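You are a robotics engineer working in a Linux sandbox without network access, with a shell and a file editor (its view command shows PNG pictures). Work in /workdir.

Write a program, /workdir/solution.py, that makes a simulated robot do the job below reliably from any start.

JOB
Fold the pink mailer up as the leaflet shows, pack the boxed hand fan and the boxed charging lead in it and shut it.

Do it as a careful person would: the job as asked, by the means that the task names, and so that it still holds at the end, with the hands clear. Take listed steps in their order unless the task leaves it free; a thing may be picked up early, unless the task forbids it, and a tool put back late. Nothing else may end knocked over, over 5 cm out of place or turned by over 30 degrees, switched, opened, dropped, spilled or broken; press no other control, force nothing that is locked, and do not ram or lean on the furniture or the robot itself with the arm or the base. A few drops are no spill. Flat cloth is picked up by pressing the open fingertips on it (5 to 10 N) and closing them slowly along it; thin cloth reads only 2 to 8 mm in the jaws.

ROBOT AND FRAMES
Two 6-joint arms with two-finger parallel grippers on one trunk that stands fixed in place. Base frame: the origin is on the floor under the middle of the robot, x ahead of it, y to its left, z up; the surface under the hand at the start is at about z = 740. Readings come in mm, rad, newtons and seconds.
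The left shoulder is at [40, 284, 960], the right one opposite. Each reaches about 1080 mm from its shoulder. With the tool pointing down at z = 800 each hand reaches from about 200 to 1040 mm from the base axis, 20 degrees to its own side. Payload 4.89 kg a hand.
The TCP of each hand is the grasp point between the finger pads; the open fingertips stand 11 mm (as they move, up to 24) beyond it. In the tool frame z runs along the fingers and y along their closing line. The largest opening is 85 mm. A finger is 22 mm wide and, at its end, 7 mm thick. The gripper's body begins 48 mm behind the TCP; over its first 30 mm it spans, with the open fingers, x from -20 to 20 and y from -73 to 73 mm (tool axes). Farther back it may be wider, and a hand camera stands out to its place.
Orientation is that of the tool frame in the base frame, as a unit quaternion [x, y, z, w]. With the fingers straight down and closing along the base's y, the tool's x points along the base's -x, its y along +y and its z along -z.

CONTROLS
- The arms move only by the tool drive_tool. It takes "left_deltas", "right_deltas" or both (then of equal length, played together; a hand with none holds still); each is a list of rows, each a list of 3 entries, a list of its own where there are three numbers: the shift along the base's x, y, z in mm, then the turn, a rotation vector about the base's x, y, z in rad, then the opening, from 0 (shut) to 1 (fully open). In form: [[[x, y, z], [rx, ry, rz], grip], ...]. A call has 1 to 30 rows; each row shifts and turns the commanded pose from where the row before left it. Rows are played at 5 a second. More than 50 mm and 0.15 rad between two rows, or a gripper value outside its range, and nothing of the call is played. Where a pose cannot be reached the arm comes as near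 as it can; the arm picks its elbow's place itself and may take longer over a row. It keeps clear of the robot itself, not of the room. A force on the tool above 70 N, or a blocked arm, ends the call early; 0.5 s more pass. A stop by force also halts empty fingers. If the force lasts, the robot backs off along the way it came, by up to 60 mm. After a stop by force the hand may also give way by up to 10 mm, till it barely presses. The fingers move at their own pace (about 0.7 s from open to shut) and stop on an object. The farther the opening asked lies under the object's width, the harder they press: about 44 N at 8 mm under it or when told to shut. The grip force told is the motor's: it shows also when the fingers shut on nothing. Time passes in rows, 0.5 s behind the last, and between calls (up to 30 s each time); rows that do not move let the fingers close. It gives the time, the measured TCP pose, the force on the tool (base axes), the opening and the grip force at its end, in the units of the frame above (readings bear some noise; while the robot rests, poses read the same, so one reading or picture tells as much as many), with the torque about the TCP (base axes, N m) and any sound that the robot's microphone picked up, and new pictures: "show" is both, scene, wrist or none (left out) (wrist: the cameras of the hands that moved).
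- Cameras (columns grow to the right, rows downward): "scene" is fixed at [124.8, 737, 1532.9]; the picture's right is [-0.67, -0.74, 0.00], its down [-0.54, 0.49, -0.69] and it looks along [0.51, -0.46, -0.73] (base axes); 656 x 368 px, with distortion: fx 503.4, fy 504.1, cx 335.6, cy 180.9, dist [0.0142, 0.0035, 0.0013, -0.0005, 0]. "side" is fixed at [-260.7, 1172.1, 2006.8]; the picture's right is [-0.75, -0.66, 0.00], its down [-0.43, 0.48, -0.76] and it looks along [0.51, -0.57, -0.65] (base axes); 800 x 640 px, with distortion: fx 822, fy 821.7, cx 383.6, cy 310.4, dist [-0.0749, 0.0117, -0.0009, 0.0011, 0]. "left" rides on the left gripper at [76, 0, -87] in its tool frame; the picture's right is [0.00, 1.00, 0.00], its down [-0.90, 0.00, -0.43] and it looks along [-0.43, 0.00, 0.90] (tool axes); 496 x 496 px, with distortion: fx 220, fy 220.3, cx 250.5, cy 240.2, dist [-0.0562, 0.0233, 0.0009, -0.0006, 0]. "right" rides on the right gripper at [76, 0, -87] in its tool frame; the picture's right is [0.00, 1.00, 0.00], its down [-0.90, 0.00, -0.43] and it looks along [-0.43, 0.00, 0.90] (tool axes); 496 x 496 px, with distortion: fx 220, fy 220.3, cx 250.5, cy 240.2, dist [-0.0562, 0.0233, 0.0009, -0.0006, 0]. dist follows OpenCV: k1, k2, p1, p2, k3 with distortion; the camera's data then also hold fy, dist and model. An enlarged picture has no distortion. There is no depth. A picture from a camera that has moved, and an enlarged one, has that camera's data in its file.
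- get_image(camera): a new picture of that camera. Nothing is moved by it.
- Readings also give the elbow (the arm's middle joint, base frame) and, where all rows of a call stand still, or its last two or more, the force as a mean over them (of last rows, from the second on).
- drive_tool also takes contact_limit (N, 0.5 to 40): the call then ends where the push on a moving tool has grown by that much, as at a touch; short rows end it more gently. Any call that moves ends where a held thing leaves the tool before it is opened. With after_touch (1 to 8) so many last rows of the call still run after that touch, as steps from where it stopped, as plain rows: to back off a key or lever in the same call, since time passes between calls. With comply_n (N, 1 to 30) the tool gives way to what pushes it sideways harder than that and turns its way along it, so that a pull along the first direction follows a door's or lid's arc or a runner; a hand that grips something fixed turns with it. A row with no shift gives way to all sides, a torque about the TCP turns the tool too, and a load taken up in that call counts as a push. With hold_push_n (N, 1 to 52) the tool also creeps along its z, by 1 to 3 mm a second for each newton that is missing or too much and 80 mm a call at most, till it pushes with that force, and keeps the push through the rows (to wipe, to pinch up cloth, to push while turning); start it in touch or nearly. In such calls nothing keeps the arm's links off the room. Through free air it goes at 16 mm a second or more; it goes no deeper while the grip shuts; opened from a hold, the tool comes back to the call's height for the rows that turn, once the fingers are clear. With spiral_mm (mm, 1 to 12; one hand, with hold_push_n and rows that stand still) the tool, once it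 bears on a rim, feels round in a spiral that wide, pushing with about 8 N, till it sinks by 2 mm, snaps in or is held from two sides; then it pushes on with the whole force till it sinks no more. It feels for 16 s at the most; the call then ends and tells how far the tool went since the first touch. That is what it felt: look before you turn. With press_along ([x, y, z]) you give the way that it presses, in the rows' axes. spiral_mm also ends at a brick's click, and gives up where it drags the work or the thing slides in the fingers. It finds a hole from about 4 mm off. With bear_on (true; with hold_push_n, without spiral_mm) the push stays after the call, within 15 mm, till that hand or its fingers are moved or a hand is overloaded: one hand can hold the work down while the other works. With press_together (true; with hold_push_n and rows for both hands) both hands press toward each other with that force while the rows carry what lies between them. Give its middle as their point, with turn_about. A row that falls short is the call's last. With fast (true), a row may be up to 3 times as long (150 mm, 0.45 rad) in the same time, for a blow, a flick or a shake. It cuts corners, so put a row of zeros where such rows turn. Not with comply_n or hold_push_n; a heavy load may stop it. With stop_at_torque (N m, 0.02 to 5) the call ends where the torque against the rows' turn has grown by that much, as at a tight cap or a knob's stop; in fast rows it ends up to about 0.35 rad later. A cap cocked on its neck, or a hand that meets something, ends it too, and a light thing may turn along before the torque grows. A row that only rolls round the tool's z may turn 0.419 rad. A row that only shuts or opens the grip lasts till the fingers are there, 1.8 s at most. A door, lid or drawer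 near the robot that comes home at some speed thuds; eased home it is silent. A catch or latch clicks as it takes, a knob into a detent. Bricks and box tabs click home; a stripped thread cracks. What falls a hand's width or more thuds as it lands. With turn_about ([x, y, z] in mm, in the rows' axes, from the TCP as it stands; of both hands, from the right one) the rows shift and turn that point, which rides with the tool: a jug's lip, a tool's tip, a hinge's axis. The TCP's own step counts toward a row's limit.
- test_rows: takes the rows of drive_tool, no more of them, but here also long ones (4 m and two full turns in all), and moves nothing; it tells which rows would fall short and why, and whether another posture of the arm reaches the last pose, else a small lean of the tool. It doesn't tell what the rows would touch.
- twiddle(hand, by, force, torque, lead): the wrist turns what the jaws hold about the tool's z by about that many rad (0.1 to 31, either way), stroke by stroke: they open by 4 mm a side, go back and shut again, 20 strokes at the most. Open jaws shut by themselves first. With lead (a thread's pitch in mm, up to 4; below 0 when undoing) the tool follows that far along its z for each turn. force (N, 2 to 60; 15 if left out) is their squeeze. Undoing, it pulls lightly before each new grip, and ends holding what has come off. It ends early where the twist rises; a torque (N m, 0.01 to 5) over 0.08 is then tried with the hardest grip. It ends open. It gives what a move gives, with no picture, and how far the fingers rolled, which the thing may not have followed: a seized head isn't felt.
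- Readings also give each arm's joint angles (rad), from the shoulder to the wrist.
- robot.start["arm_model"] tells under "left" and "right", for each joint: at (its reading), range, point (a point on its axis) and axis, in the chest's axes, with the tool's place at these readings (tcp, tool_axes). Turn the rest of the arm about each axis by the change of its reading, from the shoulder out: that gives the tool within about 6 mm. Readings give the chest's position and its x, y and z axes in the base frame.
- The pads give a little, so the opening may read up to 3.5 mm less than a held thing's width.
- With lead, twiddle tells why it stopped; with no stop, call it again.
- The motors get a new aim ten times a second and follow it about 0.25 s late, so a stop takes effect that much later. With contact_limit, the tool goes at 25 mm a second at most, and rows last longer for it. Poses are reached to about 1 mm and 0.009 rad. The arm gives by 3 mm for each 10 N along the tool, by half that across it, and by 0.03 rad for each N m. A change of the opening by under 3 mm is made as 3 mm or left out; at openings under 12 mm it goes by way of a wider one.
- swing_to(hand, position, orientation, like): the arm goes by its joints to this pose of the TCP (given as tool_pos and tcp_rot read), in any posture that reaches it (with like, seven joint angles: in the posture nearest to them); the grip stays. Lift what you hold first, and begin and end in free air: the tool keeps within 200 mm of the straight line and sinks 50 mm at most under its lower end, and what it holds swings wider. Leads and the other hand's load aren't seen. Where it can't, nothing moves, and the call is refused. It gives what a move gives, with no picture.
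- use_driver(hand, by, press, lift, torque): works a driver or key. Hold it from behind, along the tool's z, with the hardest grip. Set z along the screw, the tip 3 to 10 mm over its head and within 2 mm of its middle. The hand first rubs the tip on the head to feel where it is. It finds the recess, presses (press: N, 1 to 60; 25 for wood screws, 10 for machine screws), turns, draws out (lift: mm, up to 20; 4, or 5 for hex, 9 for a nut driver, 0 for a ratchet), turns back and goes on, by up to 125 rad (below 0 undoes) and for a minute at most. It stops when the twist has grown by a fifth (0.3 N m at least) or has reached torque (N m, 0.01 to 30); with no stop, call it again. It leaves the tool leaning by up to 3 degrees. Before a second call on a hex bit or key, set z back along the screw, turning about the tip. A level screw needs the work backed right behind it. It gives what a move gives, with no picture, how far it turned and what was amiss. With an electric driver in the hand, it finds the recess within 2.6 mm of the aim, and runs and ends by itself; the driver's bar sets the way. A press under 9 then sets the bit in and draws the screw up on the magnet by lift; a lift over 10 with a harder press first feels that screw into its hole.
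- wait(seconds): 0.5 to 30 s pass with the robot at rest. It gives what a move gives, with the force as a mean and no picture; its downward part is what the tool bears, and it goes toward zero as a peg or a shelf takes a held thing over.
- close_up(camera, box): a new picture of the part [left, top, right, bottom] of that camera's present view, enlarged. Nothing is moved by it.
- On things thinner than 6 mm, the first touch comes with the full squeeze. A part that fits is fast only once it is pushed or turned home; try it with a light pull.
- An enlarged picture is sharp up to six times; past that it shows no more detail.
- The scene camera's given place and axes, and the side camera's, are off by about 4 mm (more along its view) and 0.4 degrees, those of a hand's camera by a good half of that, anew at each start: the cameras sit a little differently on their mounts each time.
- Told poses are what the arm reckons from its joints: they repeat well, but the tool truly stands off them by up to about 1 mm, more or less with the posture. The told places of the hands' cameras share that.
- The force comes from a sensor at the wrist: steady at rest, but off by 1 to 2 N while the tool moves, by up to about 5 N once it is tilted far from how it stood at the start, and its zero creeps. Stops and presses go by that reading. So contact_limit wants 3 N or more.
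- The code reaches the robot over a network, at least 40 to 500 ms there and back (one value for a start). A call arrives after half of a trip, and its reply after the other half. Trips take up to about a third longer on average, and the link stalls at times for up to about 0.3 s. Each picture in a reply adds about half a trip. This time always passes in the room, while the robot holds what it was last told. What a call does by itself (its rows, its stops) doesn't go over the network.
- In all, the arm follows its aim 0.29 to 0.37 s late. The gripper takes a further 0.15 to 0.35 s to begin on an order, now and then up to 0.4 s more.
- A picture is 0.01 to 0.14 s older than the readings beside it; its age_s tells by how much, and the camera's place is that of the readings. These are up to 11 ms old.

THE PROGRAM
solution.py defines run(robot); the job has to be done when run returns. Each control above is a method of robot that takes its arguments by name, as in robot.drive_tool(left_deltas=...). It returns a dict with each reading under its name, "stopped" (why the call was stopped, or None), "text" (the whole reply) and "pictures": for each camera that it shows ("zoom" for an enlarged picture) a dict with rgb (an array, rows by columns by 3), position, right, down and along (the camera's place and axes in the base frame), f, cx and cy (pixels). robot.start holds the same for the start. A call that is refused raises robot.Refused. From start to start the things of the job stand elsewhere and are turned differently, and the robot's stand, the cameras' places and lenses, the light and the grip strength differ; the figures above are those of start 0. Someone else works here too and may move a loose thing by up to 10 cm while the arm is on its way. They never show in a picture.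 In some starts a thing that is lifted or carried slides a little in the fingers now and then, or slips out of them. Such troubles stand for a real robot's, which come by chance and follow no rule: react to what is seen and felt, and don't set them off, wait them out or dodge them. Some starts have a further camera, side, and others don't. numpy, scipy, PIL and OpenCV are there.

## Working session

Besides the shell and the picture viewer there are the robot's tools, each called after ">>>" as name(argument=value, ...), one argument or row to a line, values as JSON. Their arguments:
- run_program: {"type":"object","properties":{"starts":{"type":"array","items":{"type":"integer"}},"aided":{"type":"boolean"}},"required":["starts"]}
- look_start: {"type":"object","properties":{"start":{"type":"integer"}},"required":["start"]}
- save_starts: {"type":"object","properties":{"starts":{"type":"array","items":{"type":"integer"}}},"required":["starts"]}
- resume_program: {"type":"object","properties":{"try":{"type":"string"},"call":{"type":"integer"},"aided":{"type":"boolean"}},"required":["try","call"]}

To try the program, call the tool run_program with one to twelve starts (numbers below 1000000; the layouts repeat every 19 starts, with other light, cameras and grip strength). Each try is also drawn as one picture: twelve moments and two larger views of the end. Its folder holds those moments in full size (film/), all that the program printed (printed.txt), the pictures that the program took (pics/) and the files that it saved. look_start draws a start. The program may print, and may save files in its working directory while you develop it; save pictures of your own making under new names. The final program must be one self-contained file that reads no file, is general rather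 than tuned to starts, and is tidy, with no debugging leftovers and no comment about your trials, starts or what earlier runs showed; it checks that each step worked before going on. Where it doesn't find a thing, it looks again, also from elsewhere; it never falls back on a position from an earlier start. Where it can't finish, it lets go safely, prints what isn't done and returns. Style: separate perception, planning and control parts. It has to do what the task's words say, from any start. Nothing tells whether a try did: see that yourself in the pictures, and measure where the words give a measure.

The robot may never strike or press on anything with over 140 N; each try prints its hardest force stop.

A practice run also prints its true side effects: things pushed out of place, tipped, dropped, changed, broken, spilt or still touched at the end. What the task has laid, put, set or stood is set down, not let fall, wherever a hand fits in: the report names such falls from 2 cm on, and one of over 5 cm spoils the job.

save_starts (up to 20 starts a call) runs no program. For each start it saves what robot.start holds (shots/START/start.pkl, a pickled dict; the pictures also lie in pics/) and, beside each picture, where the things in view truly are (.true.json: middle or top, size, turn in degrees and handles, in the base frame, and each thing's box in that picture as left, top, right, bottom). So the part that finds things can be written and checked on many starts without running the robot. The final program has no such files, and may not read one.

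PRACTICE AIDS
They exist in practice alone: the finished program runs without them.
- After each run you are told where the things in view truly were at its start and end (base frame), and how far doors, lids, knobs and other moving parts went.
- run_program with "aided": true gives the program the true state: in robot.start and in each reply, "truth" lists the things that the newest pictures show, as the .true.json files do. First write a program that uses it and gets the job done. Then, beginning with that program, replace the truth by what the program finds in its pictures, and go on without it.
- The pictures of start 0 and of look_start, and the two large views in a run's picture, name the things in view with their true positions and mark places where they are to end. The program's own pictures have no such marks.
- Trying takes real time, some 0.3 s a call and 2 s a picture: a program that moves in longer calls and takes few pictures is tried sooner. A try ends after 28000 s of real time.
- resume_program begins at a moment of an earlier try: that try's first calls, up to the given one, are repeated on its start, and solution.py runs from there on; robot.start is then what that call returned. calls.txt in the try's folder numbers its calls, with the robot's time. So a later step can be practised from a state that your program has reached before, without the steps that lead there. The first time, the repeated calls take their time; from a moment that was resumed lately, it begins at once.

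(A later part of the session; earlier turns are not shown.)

```bash
cd /workdir; head -c 29000 dev/f/p3.py
```

```text
# ================================================================================================
# Control
# ================================================================================================

ATTEMPTS = 3
LOOKOUTS = ((0, 0), (-120, 0), (90, 60), (0, -130))


class Failure(Exception):
    """A step that could not be done."""


class Arms:
    """Drives the hands through targets, and keeps the last readings and the commanded poses."""

    def __init__(self, robot):
        self.robot, self.reply, self.clicks = robot, robot.start, 0
        self.aim = {side: self.measured(side, min(1.0, self.gap(side) / JAW)) for side in SIDES}

    def reading(self, side, name):
        return np.array(self.reply[f"{NAME[side]}_{name}"], float)

    def measured(self, side, grip):
        axes = Rotation.from_quat(self.reading(side, "tcp_rot")).as_matrix()
        return Target(self.reading(side, "tool_pos"), axes, grip)

    def force(self, side):
        return self.reading(side, "wrist_force")

    def gap(self, side):
        return max(0.0, float(self.reading(side, "finger_gap")))

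    def note(self, reply):
        self.reply = reply
        self.clicks += str(reply.get("heard")).count("click")

    def wait(self, seconds):
        self.note(self.robot.wait(seconds=seconds))

    def rows(self, paths, step, swing):
        """Targets for each row, so that the hands pass their own targets together."""
        rows, last = [], self.aim
        for index in range(max(map(len, paths.values()))):
            goals = {side: path[min(index, len(path) - 1)] for side, path in paths.items()}
            moves = {side: self.between(last[side], goal) for side, goal in goals.items()}
            count = max(int(max(np.linalg.norm(shift) / step, np.linalg.norm(twist) / swing)) + 1
                        for shift, twist in moves.values())
            for part in np.arange(1, count + 1) / count:
                rows.append({side: Target(last[side].position + part * shift,
                                          Rotation.from_rotvec(part * twist).as_matrix() @ last[side].axes,
                                          goals[side].grip) for side, (shift, twist) in moves.items()})
            last = goals
        return rows

    @staticmethod
    def between(start, end):
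        return end.position - start.position, Rotation.from_matrix(end.axes @ start.axes.T).as_rotvec()

    def send(self, rows, options):
        deltas = {f"{NAME[side]}_deltas": [] for side in rows[0]}
        for row in rows:
            for side, target in row.items():
                shift, twist = self.between(self.aim[side], target)
                deltas[f"{NAME[side]}_deltas"].append([shift.tolist(), twist.tolist(), float(target.grip)])
                self.aim[side] = target
        self.note(self.robot.drive_tool(**deltas, **options))
        for side in rows[0]:
            measured = self.measured(side, self.aim[side].grip)
            if self.reply["stopped"] or "hold_push_n" in options:
                self.aim[side] = measured
            elif "out of reach" in self.reply["text"] and np.linalg.norm(measured.position - self.aim[side].position) > 8:
                raise Failure(f"the {NAME[side]} hand can't reach its target")
        return self.reply["stopped"] or ""

    def play(self, paths, step=40.0, swing=0.12, carrying=False, **options):
        """Drives the hands along their paths. Returns False if a touch or a lost load ended them early."""
        rows, slips = self.rows(paths, step, swing), 0
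        while rows:
            stop = self.send(rows[:30], options)
            if not stop:
                rows = rows[30:]
            elif "held thing" in stop and not carrying and slips < 5:
                # A panel that was only being pushed has come off a finger.
                slips += 1
                rows = rows[int(re.search(r"row (\d+)", stop)[1]) - 1:]
            elif "held thing" in stop and carrying or "contact_limit" in options and "its limit" not in stop:
                return False
            else:
                raise Failure(stop)
        return True

    def go(self, side, *targets, **options):
        return self.play({side: targets}, **options)

    def rise(self, side, height):
        self.go(side, shifted(self.aim[side], UP * height))

    def grip(self, grip, *sides, rows=5):
        self.play({side: [self.aim[side]._replace(grip=grip)] * rows for side in sides})

    def bear_down(self, side):
        self.go(side, *[self.aim[side]] * 5, hold_push_n=35, bear_on=True, press_along=[0, 0, -1])


class Cell:
    """The robot with what it knows of its table: the mailer's state, the goods and the free room."""

    def __init__(self, robot):
        self.robot, self.arms = robot, Arms(robot)
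        self.mounts = {side: np.zeros(6) for side in SIDES}
        self.mailer, self.goods, self.room = None, {}, None
        self.busy = set()   # the hands that are holding something

    @property
    def box(self):
        return Frame.on_table(self.mailer)

    def views(self, *sides):
        self.arms.wait(0.5)
        return [View(self.robot.get_image(camera=NAME[side])["pictures"][NAME[side]], self.mounts[side])
                for side in sides or SIDES]

    def expect(self, folds):
        self.mailer = {**self.mailer, **folds}

    def look(self, *checked, sides=SIDES):
        """Updates the mailer's place, and the named folds. Returns how far its place had changed."""
        loose = {name: 3.0 for name in ("front", "back", "lid") if self.mailer[name]}
        loose.update(dict.fromkeys(checked, 6.0))
        for _ in range(ATTEMPTS):
            views = self.views(*sides)
            state = scan_folds(MAILER, self.mailer, views, checked)
            fit = refine(MAILER, state, {"x": 4, "y": 4, "yaw": 2, **loose}, views)
            if not fit.convincing:
                state = scan_folds(MAILER, locate(MAILER, self.mailer, views, 128, 36).state, views, checked)
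                fit = refine(MAILER, state, {"x": 4, "y": 4, "yaw": 2, **loose}, views)
            if fit.convincing:
                before = self.box
                self.expect({name: fit.state[name] for name in PLACE + checked})
                corners = zone(-HALF_X, HALF_X, -HALF_Y, HALF_Y)
                return np.linalg.norm(self.box.point(corners) - before.point(corners), axis=1).max()
            for side in set(sides) - self.busy:
                self.arms.go(side, within_reach(side, shifted(self.arms.aim[side], UP * 50)))
        raise Failure("the mailer can't be made out in the pictures")

    def approach(self, side, hover, *checked):
        """Takes a hand to `hover(box)`, and after the mailer if that has been moved meanwhile."""
        for _ in range(ATTEMPTS):
            self.arms.go(side, within_reach(side, hover(self.box)))
            if self.look(*checked) < 12:
                return
        raise Failure("the mailer doesn't stay in place")


def survey(cell):
    """Finds the blank and the goods, maps the table and calibrates the hand cameras on the blank."""
    for offset in LOOKOUTS + LOOKOUTS[:1]:
        cell.arms.play({side: [overview(side, offset)] for side in SIDES})
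        high = cell.views()
        first = find(MAILER, high, SQUARE_YAW, 72)
        if first is None:
            continue
        square = Frame.on_table({**first.state, "yaw": SQUARE_YAW})
        cell.arms.play({side: [within_reach(side, tips_at(square, [side * 140, 40, 170], jaws_along_y(side), 1))]
                        for side in SIDES})
        low = cell.views()
        second = locate(MAILER, first.state, low, 24, 6)
        if not second.convincing or np.hypot(*(second.state[k] - first.state[k] for k in "xy")) > 14:
            continue
        cell.mailer = refine(MAILER, second.state, {"x": 20, "y": 20, "yaw": 5}, high + low, calibrate=True).state
        fits = {shape: find(shape, high[1:], 0, 90) for shape in (FAN, LEAD)}
        cell.goods = {shape: fit.state for shape, fit in fits.items() if fit}
        cell.room = Room(high, {MAILER: cell.mailer, **cell.goods})
        return
    raise Failure("the flat mailer was not found")


def hold_down(cell, side, spot, axes):
    """Presses the open fingertips on a spot of the blank, and leaves them pressing."""
    cell.approach(side, lambda box: tips_at(box, [*spot, 70], axes, 1))
    cell.arms.go(side, tips_at(cell.box, [*spot, 5 + 11 * abs(axes[2, 0])], axes, 1))
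    cell.arms.bear_down(side)
    cell.busy.add(side)
    if cell.arms.force(side)[2] < 20:
        raise Failure(f"the {NAME[side]} hand doesn't bear on the blank")


def hold_side_flap(cell, side):
    hold_down(cell, side, (side * 215, 0), jaws_along_y(side, 20))


def let_go(cell, side):
    """Takes a hand that presses or pinches straight up off the mailer."""
    if cell.arms.aim[side].grip < 0.4:
        cell.arms.grip(0.4, side)
    cell.arms.rise(side, TABLE_Z + 115 - cell.arms.aim[side].position[2])
    cell.busy.discard(side)


def pinch(cell, thickness, *sides):
    """Shuts the fingers. Returns whether each hand now holds card of about that thickness."""
    cell.arms.grip(0, *sides, rows=6)
    return all(abs(cell.arms.gap(side) - thickness) < 2 for side in sides)


def slide(cell, site, spot, axes, thickness):
    """Slides the mailer to where the next stage has room, the left hand pinching a wall at the spot."""
    clearance = cell.room.clearance(cell.goods)
    goal = choose_place(site, cell.mailer, cell.room.edge, clearance)
    for _ in range(ATTEMPTS + 1):
        if all(abs(cell.mailer[name] - goal[name]) < limit for name, limit in zip(PLACE, (6, 8, 3))):
            return
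        cell.approach(LEFT, lambda box: tips_at(box, [*spot, 110], axes, 0.6))
        cell.arms.go(LEFT, tips_at(cell.box, [*spot, 48], axes, 0)._replace(grip=0.6))
        if pinch(cell, thickness, LEFT):
            places = [cell.mailer, *plan_slide(cell.mailer, goal, clearance)]
            way = [tips_at(Frame.on_table(place), [*spot, 50], axes, 0) for place in places]
            cell.arms.go(LEFT, *way, shifted(way[-1], -2 * UP), step=15, swing=0.06)
            cell.expect(goal)
        let_go(cell, LEFT)
        cell.look()
    raise Failure("the mailer could not be slid to a free place")


# ---- Folding -----------------------------------------------------------------------------------


def feel_height(cell, side, target_at, top):
    """Lowers the hand through `target_at(height)` from the top. The height of its touch, or None."""
    cell.arms.go(side, target_at(top + 6), target_at(top))
    if cell.arms.go(side, target_at(top - 8), step=0.5, contact_limit=3):
        return None
    return cell.arms.aim[side].position[2] - target_at(0).position[2]


def pry(cell, side, edge, outward, camera, arc, by_card=False):
    """Kinks up a free edge of the blank, by a fingertip's friction on it, so that a finger fits under.

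    `arc` lists how the edge moves as it rises: (outward, up). The finger ends low beside the edge.
    Its height is taken from the table, or from the card where the finger is beyond the table.
    """
    arms, outward = cell.arms, np.array(outward, float)
    axes = pointing(outward * sin(3) + UP * cos(3), camera)

    def finger(out, height):
        return tips_at(cell.box, edge + outward * out + UP * height, axes, 1, outward)

    cell.approach(side, lambda box: finger(7, 90))
    touch = None if by_card else feel_height(cell, side, lambda height: finger(7, height), 4)
    if touch is not None and abs(touch) < 2:
        level = touch - 0.7
    else:
        arms.go(side, finger(7, 13))
        touch = feel_height(cell, side, lambda height: finger(-14, height), CARD + 4)
        if touch is None:
            raise Failure("the blank is not under the finger")
        level = touch - CARD + 0.8
        arms.go(side, finger(-14, 13), finger(7, 13), finger(7, level))
    free = arms.force(side)
    arms.go(side, finger(-2, level), step=2)
    push = (arms.force(side) - free) @ cell.box.axes @ outward
    depth = 2 + np.clip((13 - push) / 3, 0, 4)
    arms.go(side, finger(-depth, level))
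    arms.go(side, *[finger(out - depth, level + 0.4 + up) for out, up in arc])
    arms.go(side, finger(8, arc[-1][1] + 4), finger(8, 10), finger(7, 4))


def edge_arc(links, top):
    """How a finger that presses on the end of a chain of panels moves as they bend evenly up to an angle."""
    arc = []
    for angle in np.linspace(0, top, 7)[1:]:
        angles = angle * np.arange(1, len(links) + 1) / len(links)
        arc.append((np.dot(links, cos(angles)) - sum(links) + CARD / 2 * sin(angle) + 3 * (1 - cos(angle)),
                    np.dot(links, sin(angles)) + CARD / 2 * (1 - cos(angle)) - 3 * sin(angle)))
    return arc


def under_wall(end, x, angle, radius, drop=0.0):
    """A point on the outer face of the front (-1) or back (+1) wall, or of what goes on from it."""
    return [x, end * (HALF_Y + radius * cos(angle) + CARD / 2 * sin(angle)),
            radius * sin(angle) + CARD / 2 * (1 - cos(angle)) - drop]


def fold_front_wall(cell):
    """Lifts the front wall and bends it far over, so that it springs back to upright."""
    arms, spot = cell.arms, (50, 80)

    def finger(angle, radius=58, drop=0.0):
        axes = pointing([0, -sin(3), cos(3)], [-1, 0, 0])
        return tips_at(cell.box, under_wall(-1, -40, angle, radius, drop), axes, 1, FRONTWARD)

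    arms.go(LEFT, perch(cell.box, LEFT))
    hold_down(cell, RIGHT, spot, holding_axes(cell.box, spot))
    bend = 155
    for attempt in range(ATTEMPTS + 1):
        if cell.mailer["front"] < 20:
            pry(cell, LEFT, [-40, -140.5, 0], FRONTWARD, [-1, 0, 0], edge_arc([74], 45), by_card=attempt % 2)
            lift = [finger(angle, 72, 12) for angle in (12, 12, 22, 33, 45)] + [finger(60, 73, 14), finger(75, 74, 17)]
        else:
            start = min(cell.mailer["front"] - 12, 75)
            lift = [shifted(finger(start, 84), UP * 80), finger(start, 84, 25), finger(75, 74, 17)]
            bend += 2 * (cell.mailer["front"] > 75)
        arms.go(LEFT, *lift, finger(90, 55), *[finger(angle) for angle in (105, 120, 130, 137, 145, bend)])
        arms.wait(8)
        arms.go(LEFT, *[finger(angle) for angle in (135, 120, 105, 90, 75)], shifted(finger(75), UP * 50),
                perch(cell.box, LEFT))
        cell.expect({"front": 88, "left front ear": -13, "right front ear": -13})
        cell.look("front")
        if cell.mailer["front"] > 84:
            let_go(cell, RIGHT)
            arms.go(RIGHT, within_reach(RIGHT, tips_at(cell.box, [270, 0, 190], jaws_along_y(RIGHT, 10), 1)))
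            return
    raise Failure("the front wall doesn't stand up")


def fold_back_wall(cell):
    """Lifts the back wall by the lid and bends it far over, so that it springs back to upright."""
    arms, x = cell.arms, LID_LIFT_X

    def finger(angle, radius=58, drop=0.0, tilt=40, grip=0):
        axes = pointing([0, sin(tilt), cos(tilt)], [-1, 0, 0])
        return tips_at(cell.box, under_wall(1, x, angle, radius, drop), axes, grip, -FRONTWARD)

    def round_the_wing():
        return [tips_at(cell.box, [-200, 125, 130], pointing([0, sin(30), cos(30)], [-1, 0, 0]), 0),
                tips_at(cell.box, [-215, 90, 190], jaws_along_y(LEFT), 0),
                tips_at(cell.box, [-205, -35, 190], jaws_along_y(LEFT), 0)]

    hold_side_flap(cell, RIGHT)
    bend = 156
    for _ in range(ATTEMPTS + 1):
        if cell.mailer["back"] < 15:
            arc = [(-0.5, 6), (-3, 20), (-7.5, 38), (-14, 56), (-21.5, 73), (-26, 76)]
            pry(cell, LEFT, [x, 340, 0], -FRONTWARD, [-1, 0, 0], arc)
            arms.go(LEFT, finger(0, 280, -2, 3, 1))
            arms.go(LEFT, finger(0, 271.5, -1, 3, 1), step=3)
            lift = [(4, 269, 5), (9, 268, 7), (15, 267, 7), (22, 267, 7), (30, 267, 7), (38, 268, 8), (46, 269, 10),
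                    (55, 270, 13), (65, 271, 16), (75, 271, 20), (85, 271, 20), (95, 271, 20), (105, 250, 0), (115, 240, 0)]
            arms.go(LEFT, *[finger(*point, tilt=3, grip=1) for point in lift], finger(125, 245, tilt=20, grip=1), step=30)
            arms.go(LEFT, *[finger(135, 245, grip=grip) for grip in (1, 0.75, 0.5, 0.25, 0, 0)])
            arms.go(LEFT, finger(131, 160), finger(127, 90), finger(127))
        else:
            start = min(cell.mailer["back"] - 15, 70)
            arms.go(LEFT, *round_the_wing()[::-1], *[finger(angle) for angle in np.linspace(start, 127, 6)])
            bend += 2 * (cell.mailer["back"] > 75)
        arms.go(LEFT, *[finger(angle) for angle in (135, 140, 145, 151, bend)])
        arms.wait(8)
        arms.go(LEFT, *[finger(angle) for angle in (130, 115, 100, 85, 70)])
        arms.go(LEFT, *round_the_wing(), perch(cell.box, LEFT))
        cell.expect({"back": 91, "lid": 13, "tuck": 7, "left back ear": -14, "right back ear": -14})
        cell.look("back", "lid", "front")
        if cell.mailer["back"] > 84:
            return
    raise Failure("the back wall doesn't stand up")


def fold_ears(cell, side):
    """Pushes both ears of a side round, then sweeps them far in, so that they spring back to square."""
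    arms = cell.arms
    ears = [f"{NAME[side]} {end} ear" for end in ("back", "front")]
    sweeping = pointing([side * sin(10), -sin(8), 1], [side, 0, 0])

    def poke(x, y, z=15):
        return tips_at(cell.box, [side * x, y, z], jaws_along_y(side, 42), 0)

    def sweep(x, y=4, z=42, grip=0.86):
        return tips_at(cell.box, [side * x, y, z], sweeping, grip)

    for _ in range(ATTEMPTS):
        arms.go(side, tips_at(cell.box, [side * 225, -20, 110], jaws_along_y(side, 30), 0))
        for end, ear in zip((1, -1), ears):
            if cell.mailer[ear] < 55:
                arms.go(side, poke(215, end * 110, 55), poke(195, end * 122, 40), poke(150, end * 122))
                arms.go(side, *[poke(x, end * y) for x, y in
                                ((152, 68), (148, 42), (138, 30), (125, 24), (110, 22), (92, 20))], step=16)
                arms.go(side, poke(140, end * 10, 20), poke(195, end * 5, 40))
        arms.go(side, *[sweep(200)] * 4)
        arms.go(side, sweep(58), step=10)
        arms.wait(6)
        arms.grip(0, side)
        arms.go(side, sweep(58, -20, 110, 0), perch(cell.box, side)._replace(grip=0))
        cell.expect(dict.fromkeys(ears, 90))
        cell.look("back", "lid", "front", *ears)
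        if all(cell.mailer[ear] > 60 for ear in ears):
            cell.expect(dict.fromkeys(ears, 90))
            return
    raise Failure(f"the {NAME[side]} ears don't stay in")


def square_walls(cell):
    """Pushes the front wall upright, and pulls the back wall upright by a wing while leaning the lid back."""
    arms = cell.arms
    nudging = pointing([sin(10), -sin(25), 1], [1, 0, 0])

    def nudge(x, y, z):
        return tips_at(cell.box, [x, y, z], nudging, 0)

    def wing(back, lid, grip, away=0.0):
        return tips_at(lid_frame(cell.box, back, lid), [130 + away, 0, 74 + away], jaws_along_y(RIGHT, 45), grip)

    for _ in range(ATTEMPTS):
        arms.go(RIGHT, nudge(95, -115, 110), nudge(60, -115, 50))
        arms.go(RIGHT, nudge(60, -75, 50), step=10)
        arms.go(RIGHT, nudge(60, -95, 50), nudge(95, -115, 110))
        back, lid = cell.mailer["back"], cell.mailer["lid"]
        arms.go(RIGHT, tips_at(cell.box, [215, -30, 190], jaws_along_y(RIGHT, 30), 1),
                wing(back, lid, 1, 70), wing(back, lid, 1, 10))
        arms.go(RIGHT, *[wing(85 + (back - 85) * grip, lid, grip) for grip in (0.7, 0.4, 0.2, 0)])
        if pinch(cell, CARD, RIGHT):
            arms.go(RIGHT, wing(89, 0, 0), wing(90, -15, 0), wing(90, -28, 0), step=8)
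            arms.wait(5)
            arms.go(RIGHT, wing(91, -6, 0))
        arms.grip(0.6, RIGHT)
        arms.go(RIGHT, wing(91, -6, 0.6, 70), perch(cell.box, RIGHT, along_x=True))
        cell.expect({"front": 88, "back": 88, "lid": -6})
        cell.look("back", "lid", "front")
        if min(cell.mailer["front"], cell.mailer["back"]) > 83 and cell.mailer["lid"] < 3:
            return
    raise Failure("the front and back walls don't stand square")


def fold_all_ears(cell):
    fold_ears(cell, LEFT)
    hold_side_flap(cell, LEFT)
    let_go(cell, RIGHT)
    fold_ears(cell, RIGHT)
    square_walls(cell)


def lift_side_flap(cell, side):
    """Lifts a side flap past upright and lets it spring back, so that a finger fits behind it."""
    def finger(angle, drop, tilt=3, grip=1.0):
        point = [side * (HALF_X + 146 * cos(angle)), 0, CARD / 2 + 146 * sin(angle) - drop]
        return tips_at(cell.box, point, jaws_along_x(side, tilt), grip, [side, 0, 0])

    pry(cell, side, [side * 262, 0, 0], [side, 0, 0], FRONTWARD, edge_arc([RIM, 72], 54))
    cell.arms.go(side, *[finger(angle, 15) for angle in (8, 14, 20, 30, 40, 50)], finger(60, 18, 3, 0.8),
                 finger(70, 18, 3, 0.7), finger(80, 20, 6, 0.6), finger(90, 20, 9, 0.5), finger(100, 20, 12, 0.5))
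    cell.arms.go(side, *[finger(angle, 16, 12, 0.5) for angle in (90, 75, 60, 45)])


def roll_side_flap(cell, side, folds):
    """Pushes the flap up with the back of one finger and rolls its end in, the other finger outside."""
    def finger(wall, rim, inner, tilt, grip=0.7, along=50.0, off=CARD / 2):
        angle = wall + rim + inner
        x = HALF_X + SIDE_WALL * cos(wall) + RIM * cos(wall + rim) + along * cos(angle) + off * sin(angle)
        z = CARD / 2 + SIDE_WALL * sin(wall) + RIM * sin(wall + rim) + along * sin(angle) - off * cos(angle)
        return tips_at(cell.box, [side * x, -4, max(z, 62 if wall < 80 else 0)], jaws_along_x(side, tilt), grip,
                       [-side, 0, 0], behind=5)

    stages = [(55, 10, 25, 35), (75, 15, 30, 30), (88, 18, 36, 30), (91, 25, 50, 30), (91, 35, 65, 25),
              (91, 45, 80, 12, 0.6)]
    stages = [stage for stage in stages if sum(stage[:3]) > sum(folds)]
    beyond = finger(*folds, 45, along=105, off=15)
    cell.arms.go(side, shifted(beyond, UP * 40), beyond, finger(*folds, 45, off=12))
    for part in (stages[:-3], stages[-3:]):
        if part:
            cell.arms.go(side, *[finger(*stage) for stage in part], step=15)


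def lock_side_wall(cell, side):
    """Squeezes the rolled wall together and presses its tabs into their slots. True if they click."""
    arms, clicks = cell.arms, cell.arms.clicks

    def outer_finger(grip, height):
        return tips_at(cell.box, [side * (HALF_X + 2.2), -4, height], jaws_along_x(side), grip, [side, 0, 0])

    def astride(grip, height):
        return tips_at(cell.box, [side * (HALF_X - RIM / 2), -4, height], jaws_along_x(side), grip)

    arms.go(side, *[outer_finger(*point) for point in ((0.5, 42), (0.42, 34), (0.42, 24), (0.42, 14)) for _ in range(2)])
    arms.go(side, *[outer_finger(grip, 14) for grip in (0.32, 0.22, 0.14) for _ in range(3)])
    arms.go(side, *[astride(0, 14)] * 4)
    arms.go(side, *[astride(0.12, 14)] * 4)
    for height in (8, 5, 2, -1, -4):
        arms.go(side, *[astride(0.12, height)] * 2)
        if arms.force(side)[2] > 25:
            break
    arms.grip(0, side, rows=4)
    arms.grip(0.25, side, rows=4)
    arms.go(side, astride(0.25, 20))
    return arms.clicks > clicks


def fold_side_wall(cell, side):
    """Raises, rolls over and locks one side wall. The hand ends pinching it."""
    panels = [f"{NAME[side]} {part}" for part in ("wall", "rim", "inner")]

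    def inspect(expected):
        cell.arms.go(side, perch(cell.box, side, along_x=True))
        cell.expect(dict(zip(panels, expected)))
        cell.look(panels[0], panels[2])

    for _ in range(ATTEMPTS + 1):
        if cell.mailer[panels[0]] < 22:
            lift_side_flap(cell, side)
            inspect((34, 2, 11))
            if cell.mailer[panels[0]] < 22:
                continue
        folds = [cell.mailer[name] for name in panels]
        if sum(folds) < 200:
            roll_side_flap(cell, side, folds)
        else:
            cell.arms.go(side, tips_at(cell.box, [side * 75, -4, 100], jaws_along_x(side), 1))
        if lock_side_wall(cell, side) and pinch(cell, RIM + CARD, side):
            cell.expect({**dict.fromkeys(panels, 90), "front": 89, "back": 89})
            cell.busy.add(side)
            return
        let_go(cell, side)
        inspect((90, 90, 90))
    raise Failure(f"the {NAME[side]} side wall doesn't lock")


def fold_side_walls(cell):
    fold_side_wall(cell, RIGHT)
    let_go(cell, LEFT)
    cell.arms.go(LEFT, tips_at(cell.box, [-235, -10, 110], jaws_along_y(LEFT), 1))
    fold_side_wall(cell, LEFT)
    for side in SIDES:
        let_go(cell, side)
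    cell.arms.play({side: [perch(cell.box, side, along_x=True)] for side in SIDES})
    cell.look("lid")


# ---- Packing -----------------------------------------------------------------------------------


def over_carton(state, height, grip=1.0):
    return within_reach(RIGHT, tips_at(carton_frame(state), [0, 0, height], jaws_along_y(RIGHT), grip))


def sight_carton(cell, shape):
    """Looks for a carton with the right hand's camera: from where it is, then from high up."""
    for offset in (None, *LOOKOUTS):
        if offset:
            cell.arms.rise(RIGHT, max(0, TABLE_Z + 150 - cell.arms.aim[RIGHT].position[2]))
            cell.arms.go(RIGHT, overview(RIGHT, offset))
        fit = find(shape, cell.views(RIGHT), 0, 90) or find(shape, cell.views(LEFT), 0, 90)
        if fit:
            cell.goods[shape] = fit.state
            return fit.state
    raise Failure(f"the {shape.name} was not found")


def place_in_mailer(cell, state):
    """A carton's X and Y in the mailer's frame, or None if it is outside."""
    x, y, _ = cell.box.local(Frame.on_table(state).origin)
    return (x, y) if abs(x) < HALF_X - 25 and abs(y) < HALF_Y - 12 else None


def beside_mailer(box, height, grip=1.0):
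    return tips_at(box, [280, -20, height], jaws_along_y(RIGHT), grip)


def pick_up(cell, shape, height):
    """Grips a carton with the fingertips at that height and lifts it.

    Returns the tool's frame in the carton's, or None if the carton did not come along.
    """
    arms, state = cell.arms, cell.goods[shape]
    for hover in (120, 60, 60, 60):
        arms.go(RIGHT, over_carton(state, hover))
        before, state = state, sight_carton(cell, shape)
        if hover < 100 and np.hypot(*(state[name] - before[name] for name in "xy")) < 8:
            break
    grasp = over_carton(state, height, shape.width / JAW)
    arms.go(RIGHT, shifted(grasp, UP * 40)._replace(grip=1), grasp._replace(grip=1), contact_limit=8)
    arms.grip(0, RIGHT, rows=7)
    lift = within_reach(RIGHT, shifted(arms.aim[RIGHT], UP * 100))
    if not (15 < arms.gap(RIGHT) < shape.width + 3 and arms.go(RIGHT, lift, step=20, carrying=True)):
        return None
    held = Frame(carton_frame(state).origin, pointing(-np.cross(np.cross(grasp.axes[:, 1], UP), grasp.axes[:, 1]),
                                                      grasp.axes[:, 0]))
    return Frame(held.local(grasp.position), held.axes.T @ grasp.axes)


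def carry_in(cell, shape, tool, descent):
    """Carries the held carton over the mailer and lowers it through (Y, Z, tilt) till it touches.

    A carton that doesn't get down to the mailer's floor is put back where it was picked up.
    """
    arms = cell.arms

    def holding(frame):
        frame = frame @ tool
        return Target(frame.origin, frame.axes, 0)

    def over_floor(x, y, z, tilt=0.0):
        return holding(cell.box @ Frame([x, y, z], turn([1, 0, 0], -tilt)))

    if not arms.go(RIGHT, over_floor(280, -20, 100), carrying=True):
        return
    cell.look(sides=(LEFT,))
    if not arms.go(RIGHT, over_floor(0, -8, 100), over_floor(0, *descent[0]), carrying=True):
        return
    way = [over_floor(0, *point) for point in descent]
    arms.go(RIGHT, *way[1:], step=5, contact_limit=5, carrying=True)
    if arms.gap(RIGHT) > 15 and arms.aim[RIGHT].position[2] - way[-1].position[2] > 18:
        home = holding(carton_frame(cell.goods[shape]))
        way_back = [way[0], over_floor(0, -8, 100), over_floor(280, -20, 100),
                    *[within_reach(RIGHT, shifted(home, UP * height)) for height in (100, 25)]]
        if arms.go(RIGHT, *way_back, carrying=True):
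            arms.go(RIGHT, within_reach(RIGHT, shifted(home, -3 * UP)), step=5, contact_limit=5, carrying=True)


def pack(cell, shape, height, descent):
    """Puts a carton into the mailer, trying again if it slips. Returns where it lies in it."""
    arms = cell.arms
    if shape not in cell.goods:
        sight_carton(cell, shape)
    for _ in range(2 * ATTEMPTS):
        arms.go(RIGHT, beside_mailer(cell.box, 130))
        tool = pick_up(cell, shape, height)
        if tool:
            carry_in(cell, shape, tool, descent)
        opening = max(arms.gap(RIGHT), shape.width) / JAW + 0.12
        arms.grip(min(opening, 1), RIGHT, rows=6)
        aim = arms.aim[RIGHT]
        arms.go(RIGHT, shifted(aim, -25 * aim.axes[:, 2]))
        clear = [*aim.posi
```

```bash
cd /workdir; tail -c +29001 dev/f/p3.py
```

```text
tion[:2], TABLE_Z + 130]
        arms.go(RIGHT, within_reach(RIGHT, Target(np.array(clear), pointing(UP, aim.axes[:, 0]), aim.grip)))
        place = place_in_mailer(cell, sight_carton(cell, shape))
        if place:
            return place
    raise Failure(f"the {shape.name} could not be put into the mailer")


def pack_lead(cell):
    """Sets the lead down in the middle of the mailer and pushes it toward the back wall."""
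    def push(y, z, axes=jaws_along_x(RIGHT)):
        return tips_at(cell.box, [np.clip(x, -25, 25), y, z], axes, 0.6)

    x, y = pack(cell, LEAD, 4, [(0, 88, 0), (0, 0, 0)])
    for _ in range(ATTEMPTS):
        start = max(y - 41, -50)
        cell.arms.go(RIGHT, push(-30, 110, jaws_along_y(RIGHT)), push(-30, 100), push(min(start, -15), 90))
        if cell.arms.go(RIGHT, push(min(start, -15), 8), contact_limit=6):
            cell.arms.go(RIGHT, push(-1, 8), step=10)
        cell.arms.go(RIGHT, push(-12, 25), push(-30, 100), push(-30, 120, jaws_along_y(RIGHT)))
        x, y = place_in_mailer(cell, sight_carton(cell, LEAD)) or (0, 0)
        if y > 27:
            return
    raise Failure("the boxed charging lead leaves no room for the fan")


def pack_fan(cell):
    """Sets the fan down in front of the lead, tilted so that the fingers clear the front wall."""
    x, _ = pack(cell, FAN, 20, [(-5, 85, 0), (-17, 34, 12), (-21, 26, 12), (-21, 5, 12)])
    if abs(x) > 12:
        raise Failure("the boxed hand fan lies in the way of a wing")


# ---- Shutting ----------------------------------------------------------------------------------


def bend_tuck_flap(cell):
    """Bends the tuck flap far over while the left hand holds the mailer by its side wall."""
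    arms = cell.arms

    def on_wall(height, grip):
        return tips_at(cell.box, [-HALF_X + RIM / 2, -15, height], jaws_along_x(LEFT), grip)

    for _ in range(ATTEMPTS):
        cell.approach(RIGHT, lambda box: perch(box, RIGHT), "lid")
        box, lid, tuck = cell.box, cell.mailer["lid"], cell.mailer["tuck"]
        above = tips_at(box, [90, -20, 295], jaws_along_y(RIGHT, 30), 0.7)
        arms.play({LEFT: [on_wall(110, 0.5), on_wall(100, 0.5), on_wall(48, 0.5)],
                   RIGHT: [above, tuck_target(box, lid, tuck, 0.7, 60), tuck_target(box, lid, tuck, 0)._replace(grip=0.7)]})
        held = pinch(cell, RIM + CARD, LEFT) and pinch(cell, CARD, RIGHT)
        if held:
            arms.go(RIGHT, *[tuck_target(box, -5 - angle / 5.5, angle, 0) for angle in range(15, 116, 10)])
            arms.wait(5)
            arms.go(RIGHT, *[tuck_target(box, -8 - (angle - 65) / 3, angle, 0) for angle in range(105, 60, -10)])
            held = arms.gap(RIGHT) > 1
        arms.grip(0.45, LEFT, RIGHT)
        arms.play({LEFT: [on_wall(110, 0.5), perch(box, LEFT, along_x=True)],
                   RIGHT: [shifted(arms.aim[RIGHT], -60 * arms.aim[RIGHT].axes[:, 2]),
                           tips_at(box, [180, -50, 250], jaws_along_y(RIGHT, 25), 0.6)]})
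        if held:
            cell.expect({"lid": -8, "tuck": 65})
            return
    raise Failure("the tuck flap could not be gripped")


def fold_wings(cell):
    """Both hands fold the wings in and lower the lid till the wings are between the side walls."""
    arms = cell.arms

    def both(*stages):
        arms.play({side: [wing_target(cell.box, side, *stage) for stage in stages] for side in SIDES})

    for _ in range(ATTEMPTS):
        arms.play({side: [tips_at(cell.box, [side * 175, -20, 228], jaws_along_y(side, 10), 0.6)] for side in SIDES})
        cell.look("lid", "left wing", "right wing")
        lid, wings = cell.mailer["lid"], {side: cell.mailer[f"{NAME[side]} wing"] for side in SIDES}
        arms.play({side: [wing_target(cell.box, side, lid, wings[side], 0.6, 75),
                          wing_target(cell.box, side, lid, wings[side], 0)._replace(grip=0.6)] for side in SIDES})
        if pinch(cell, CARD, LEFT, RIGHT):
            both(*[(min(lid, 10), wing, 0) for wing in np.linspace(min(wings.values()), 96, 9)])
            both(*[(angle, 96, 0) for angle in np.linspace(min(lid, 10), 47, 9)])
            if min(map(arms.gap, SIDES)) > 1:
                return
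        arms.grip(0.4, LEFT, RIGHT)
        arms.play({side: [shifted(arms.aim[side], -70 * arms.aim[side].axes[:, 2])] for side in SIDES})
    raise Failure("the wings could not be folded in")


def leave_wing(cell, side):
    off = wing_target(cell.box, side, 47, 96, 0.2, 70)
    cell.arms.grip(0.2, side)
    cell.arms.go(side, off, tips_at(cell.box, [side * 190, -70, 190], jaws_along_y(side, 10), 0.2))


def shut_lid(cell):
    """Folds the wings in, steers the tuck flap behind the front wall and presses the lid home."""
    arms = cell.arms

    def press(lid, tilt):
        axes = pointing([0, -sin(tilt), cos(tilt)], [1, 0, 0])
        point = cell.box.local(lid_frame(cell.box, 89, lid).point([25, CARD / 2, 86]))
        return tips_at(cell.box, point, axes, 1, -FRONTWARD)

    for _ in range(ATTEMPTS):
        fold_wings(cell)
        box = cell.box
        leave_wing(cell, RIGHT)
        arms.go(RIGHT, tips_at(box, [150, -40, 215], jaws_along_y(RIGHT), 0.9), cap_target(box, 47, 60, 50),
                cap_target(box, 47, 60))
        leave_wing(cell, LEFT)
        stages = [[cap_target(box, *folds) for folds in ((47, 70), (47, 80), (48, 90), (49, 100), (50, 110))],
                  [cap_target(box, 55, 110), cap_target(box, 60, 110)], [cap_target(box, 66, 108)],
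                  [press(66, 20), press(66, 20), press(72, 15)], [press(80, 10)], [press(86, 5)], [press(93, 5)]]
        for stage in stages:
            arms.go(RIGHT, *[target for target in stage for _ in range(2)])
            if arms.force(RIGHT)[2] > 18:
                break
        else:
            arms.wait(8)
        arms.rise(RIGHT, 100)
        arms.play({side: [perch(box, side)] for side in SIDES})
        flaps = ("lid", "tuck", "left wing", "right wing")
        cell.expect(dict.fromkeys(flaps, 90))
        arms.wait(2)
        cell.look(*flaps)
        if cell.mailer["lid"] > 85 and all(cell.mailer[name] > 75 for name in flaps):
            return
    raise Failure("the lid doesn't stay shut")


def clear_hands(cell):
    """Sets down what the right hand may be carrying, opens the fingers and takes the hands up."""
    arms = cell.arms
    if arms.aim[RIGHT].grip == 0 and arms.gap(RIGHT) > 15:
        down = shifted(arms.aim[RIGHT], UP * (TABLE_Z + 20 - arms.aim[RIGHT].position[2]))
        arms.go(RIGHT, down, step=5, contact_limit=5, carrying=True)
    for side in SIDES:
        arms.grip(min(1, max(arms.aim[side].grip, arms.gap(side) / JAW + 0.2)), side)
        back = shifted(arms.aim[side], -70 * arms.aim[side].axes[:, 2])
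        arms.go(side, within_reach(side, back), within_reach(side, shifted(back, UP * 40)))


def make_room_to_pack(cell):
    cell.arms.go(RIGHT, overview(RIGHT, (0, 0)))
    for shape in (LEAD, FAN):
        sight_carton(cell, shape)
    slide(cell, PACKING_SITE, (-HALF_X + RIM / 2, -15), jaws_along_x(LEFT), RIM + CARD)
    cell.arms.go(LEFT, perch(cell.box, LEFT, along_x=True))


STEPS = (
    ("find the mailer", survey),
    ("fold the front wall up", fold_front_wall),
    ("make room to fold", lambda cell: slide(cell, FOLDING_SITE, (-40, -HALF_Y), jaws_along_y(LEFT), CARD)),
    ("fold the back wall up", fold_back_wall),
    ("fold the ears in", fold_all_ears),
    ("roll the side walls over", fold_side_walls),
    ("make room to pack", make_room_to_pack),
    ("pack the boxed charging lead", pack_lead),
    ("pack the boxed hand fan", pack_fan),
    ("bend the tuck flap", bend_tuck_flap),
    ("shut the lid", shut_lid),
)


def run(robot):
    cell = Cell(robot)
    for index, (_, step) in enumerate(STEPS):
        try:
            step(cell)
        except (Failure, robot.Refused) as error:
            print(f"Stopped: {error}. Not done: {'; '.join(name for name, _ in STEPS[index:])}.")
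            break
    else:
        print("The mailer is folded, packed and shut.")
    try:
        clear_hands(cell)
    except (Failure, robot.Refused) as error:
        print(f"The hands could not be taken clear: {error}.")
```

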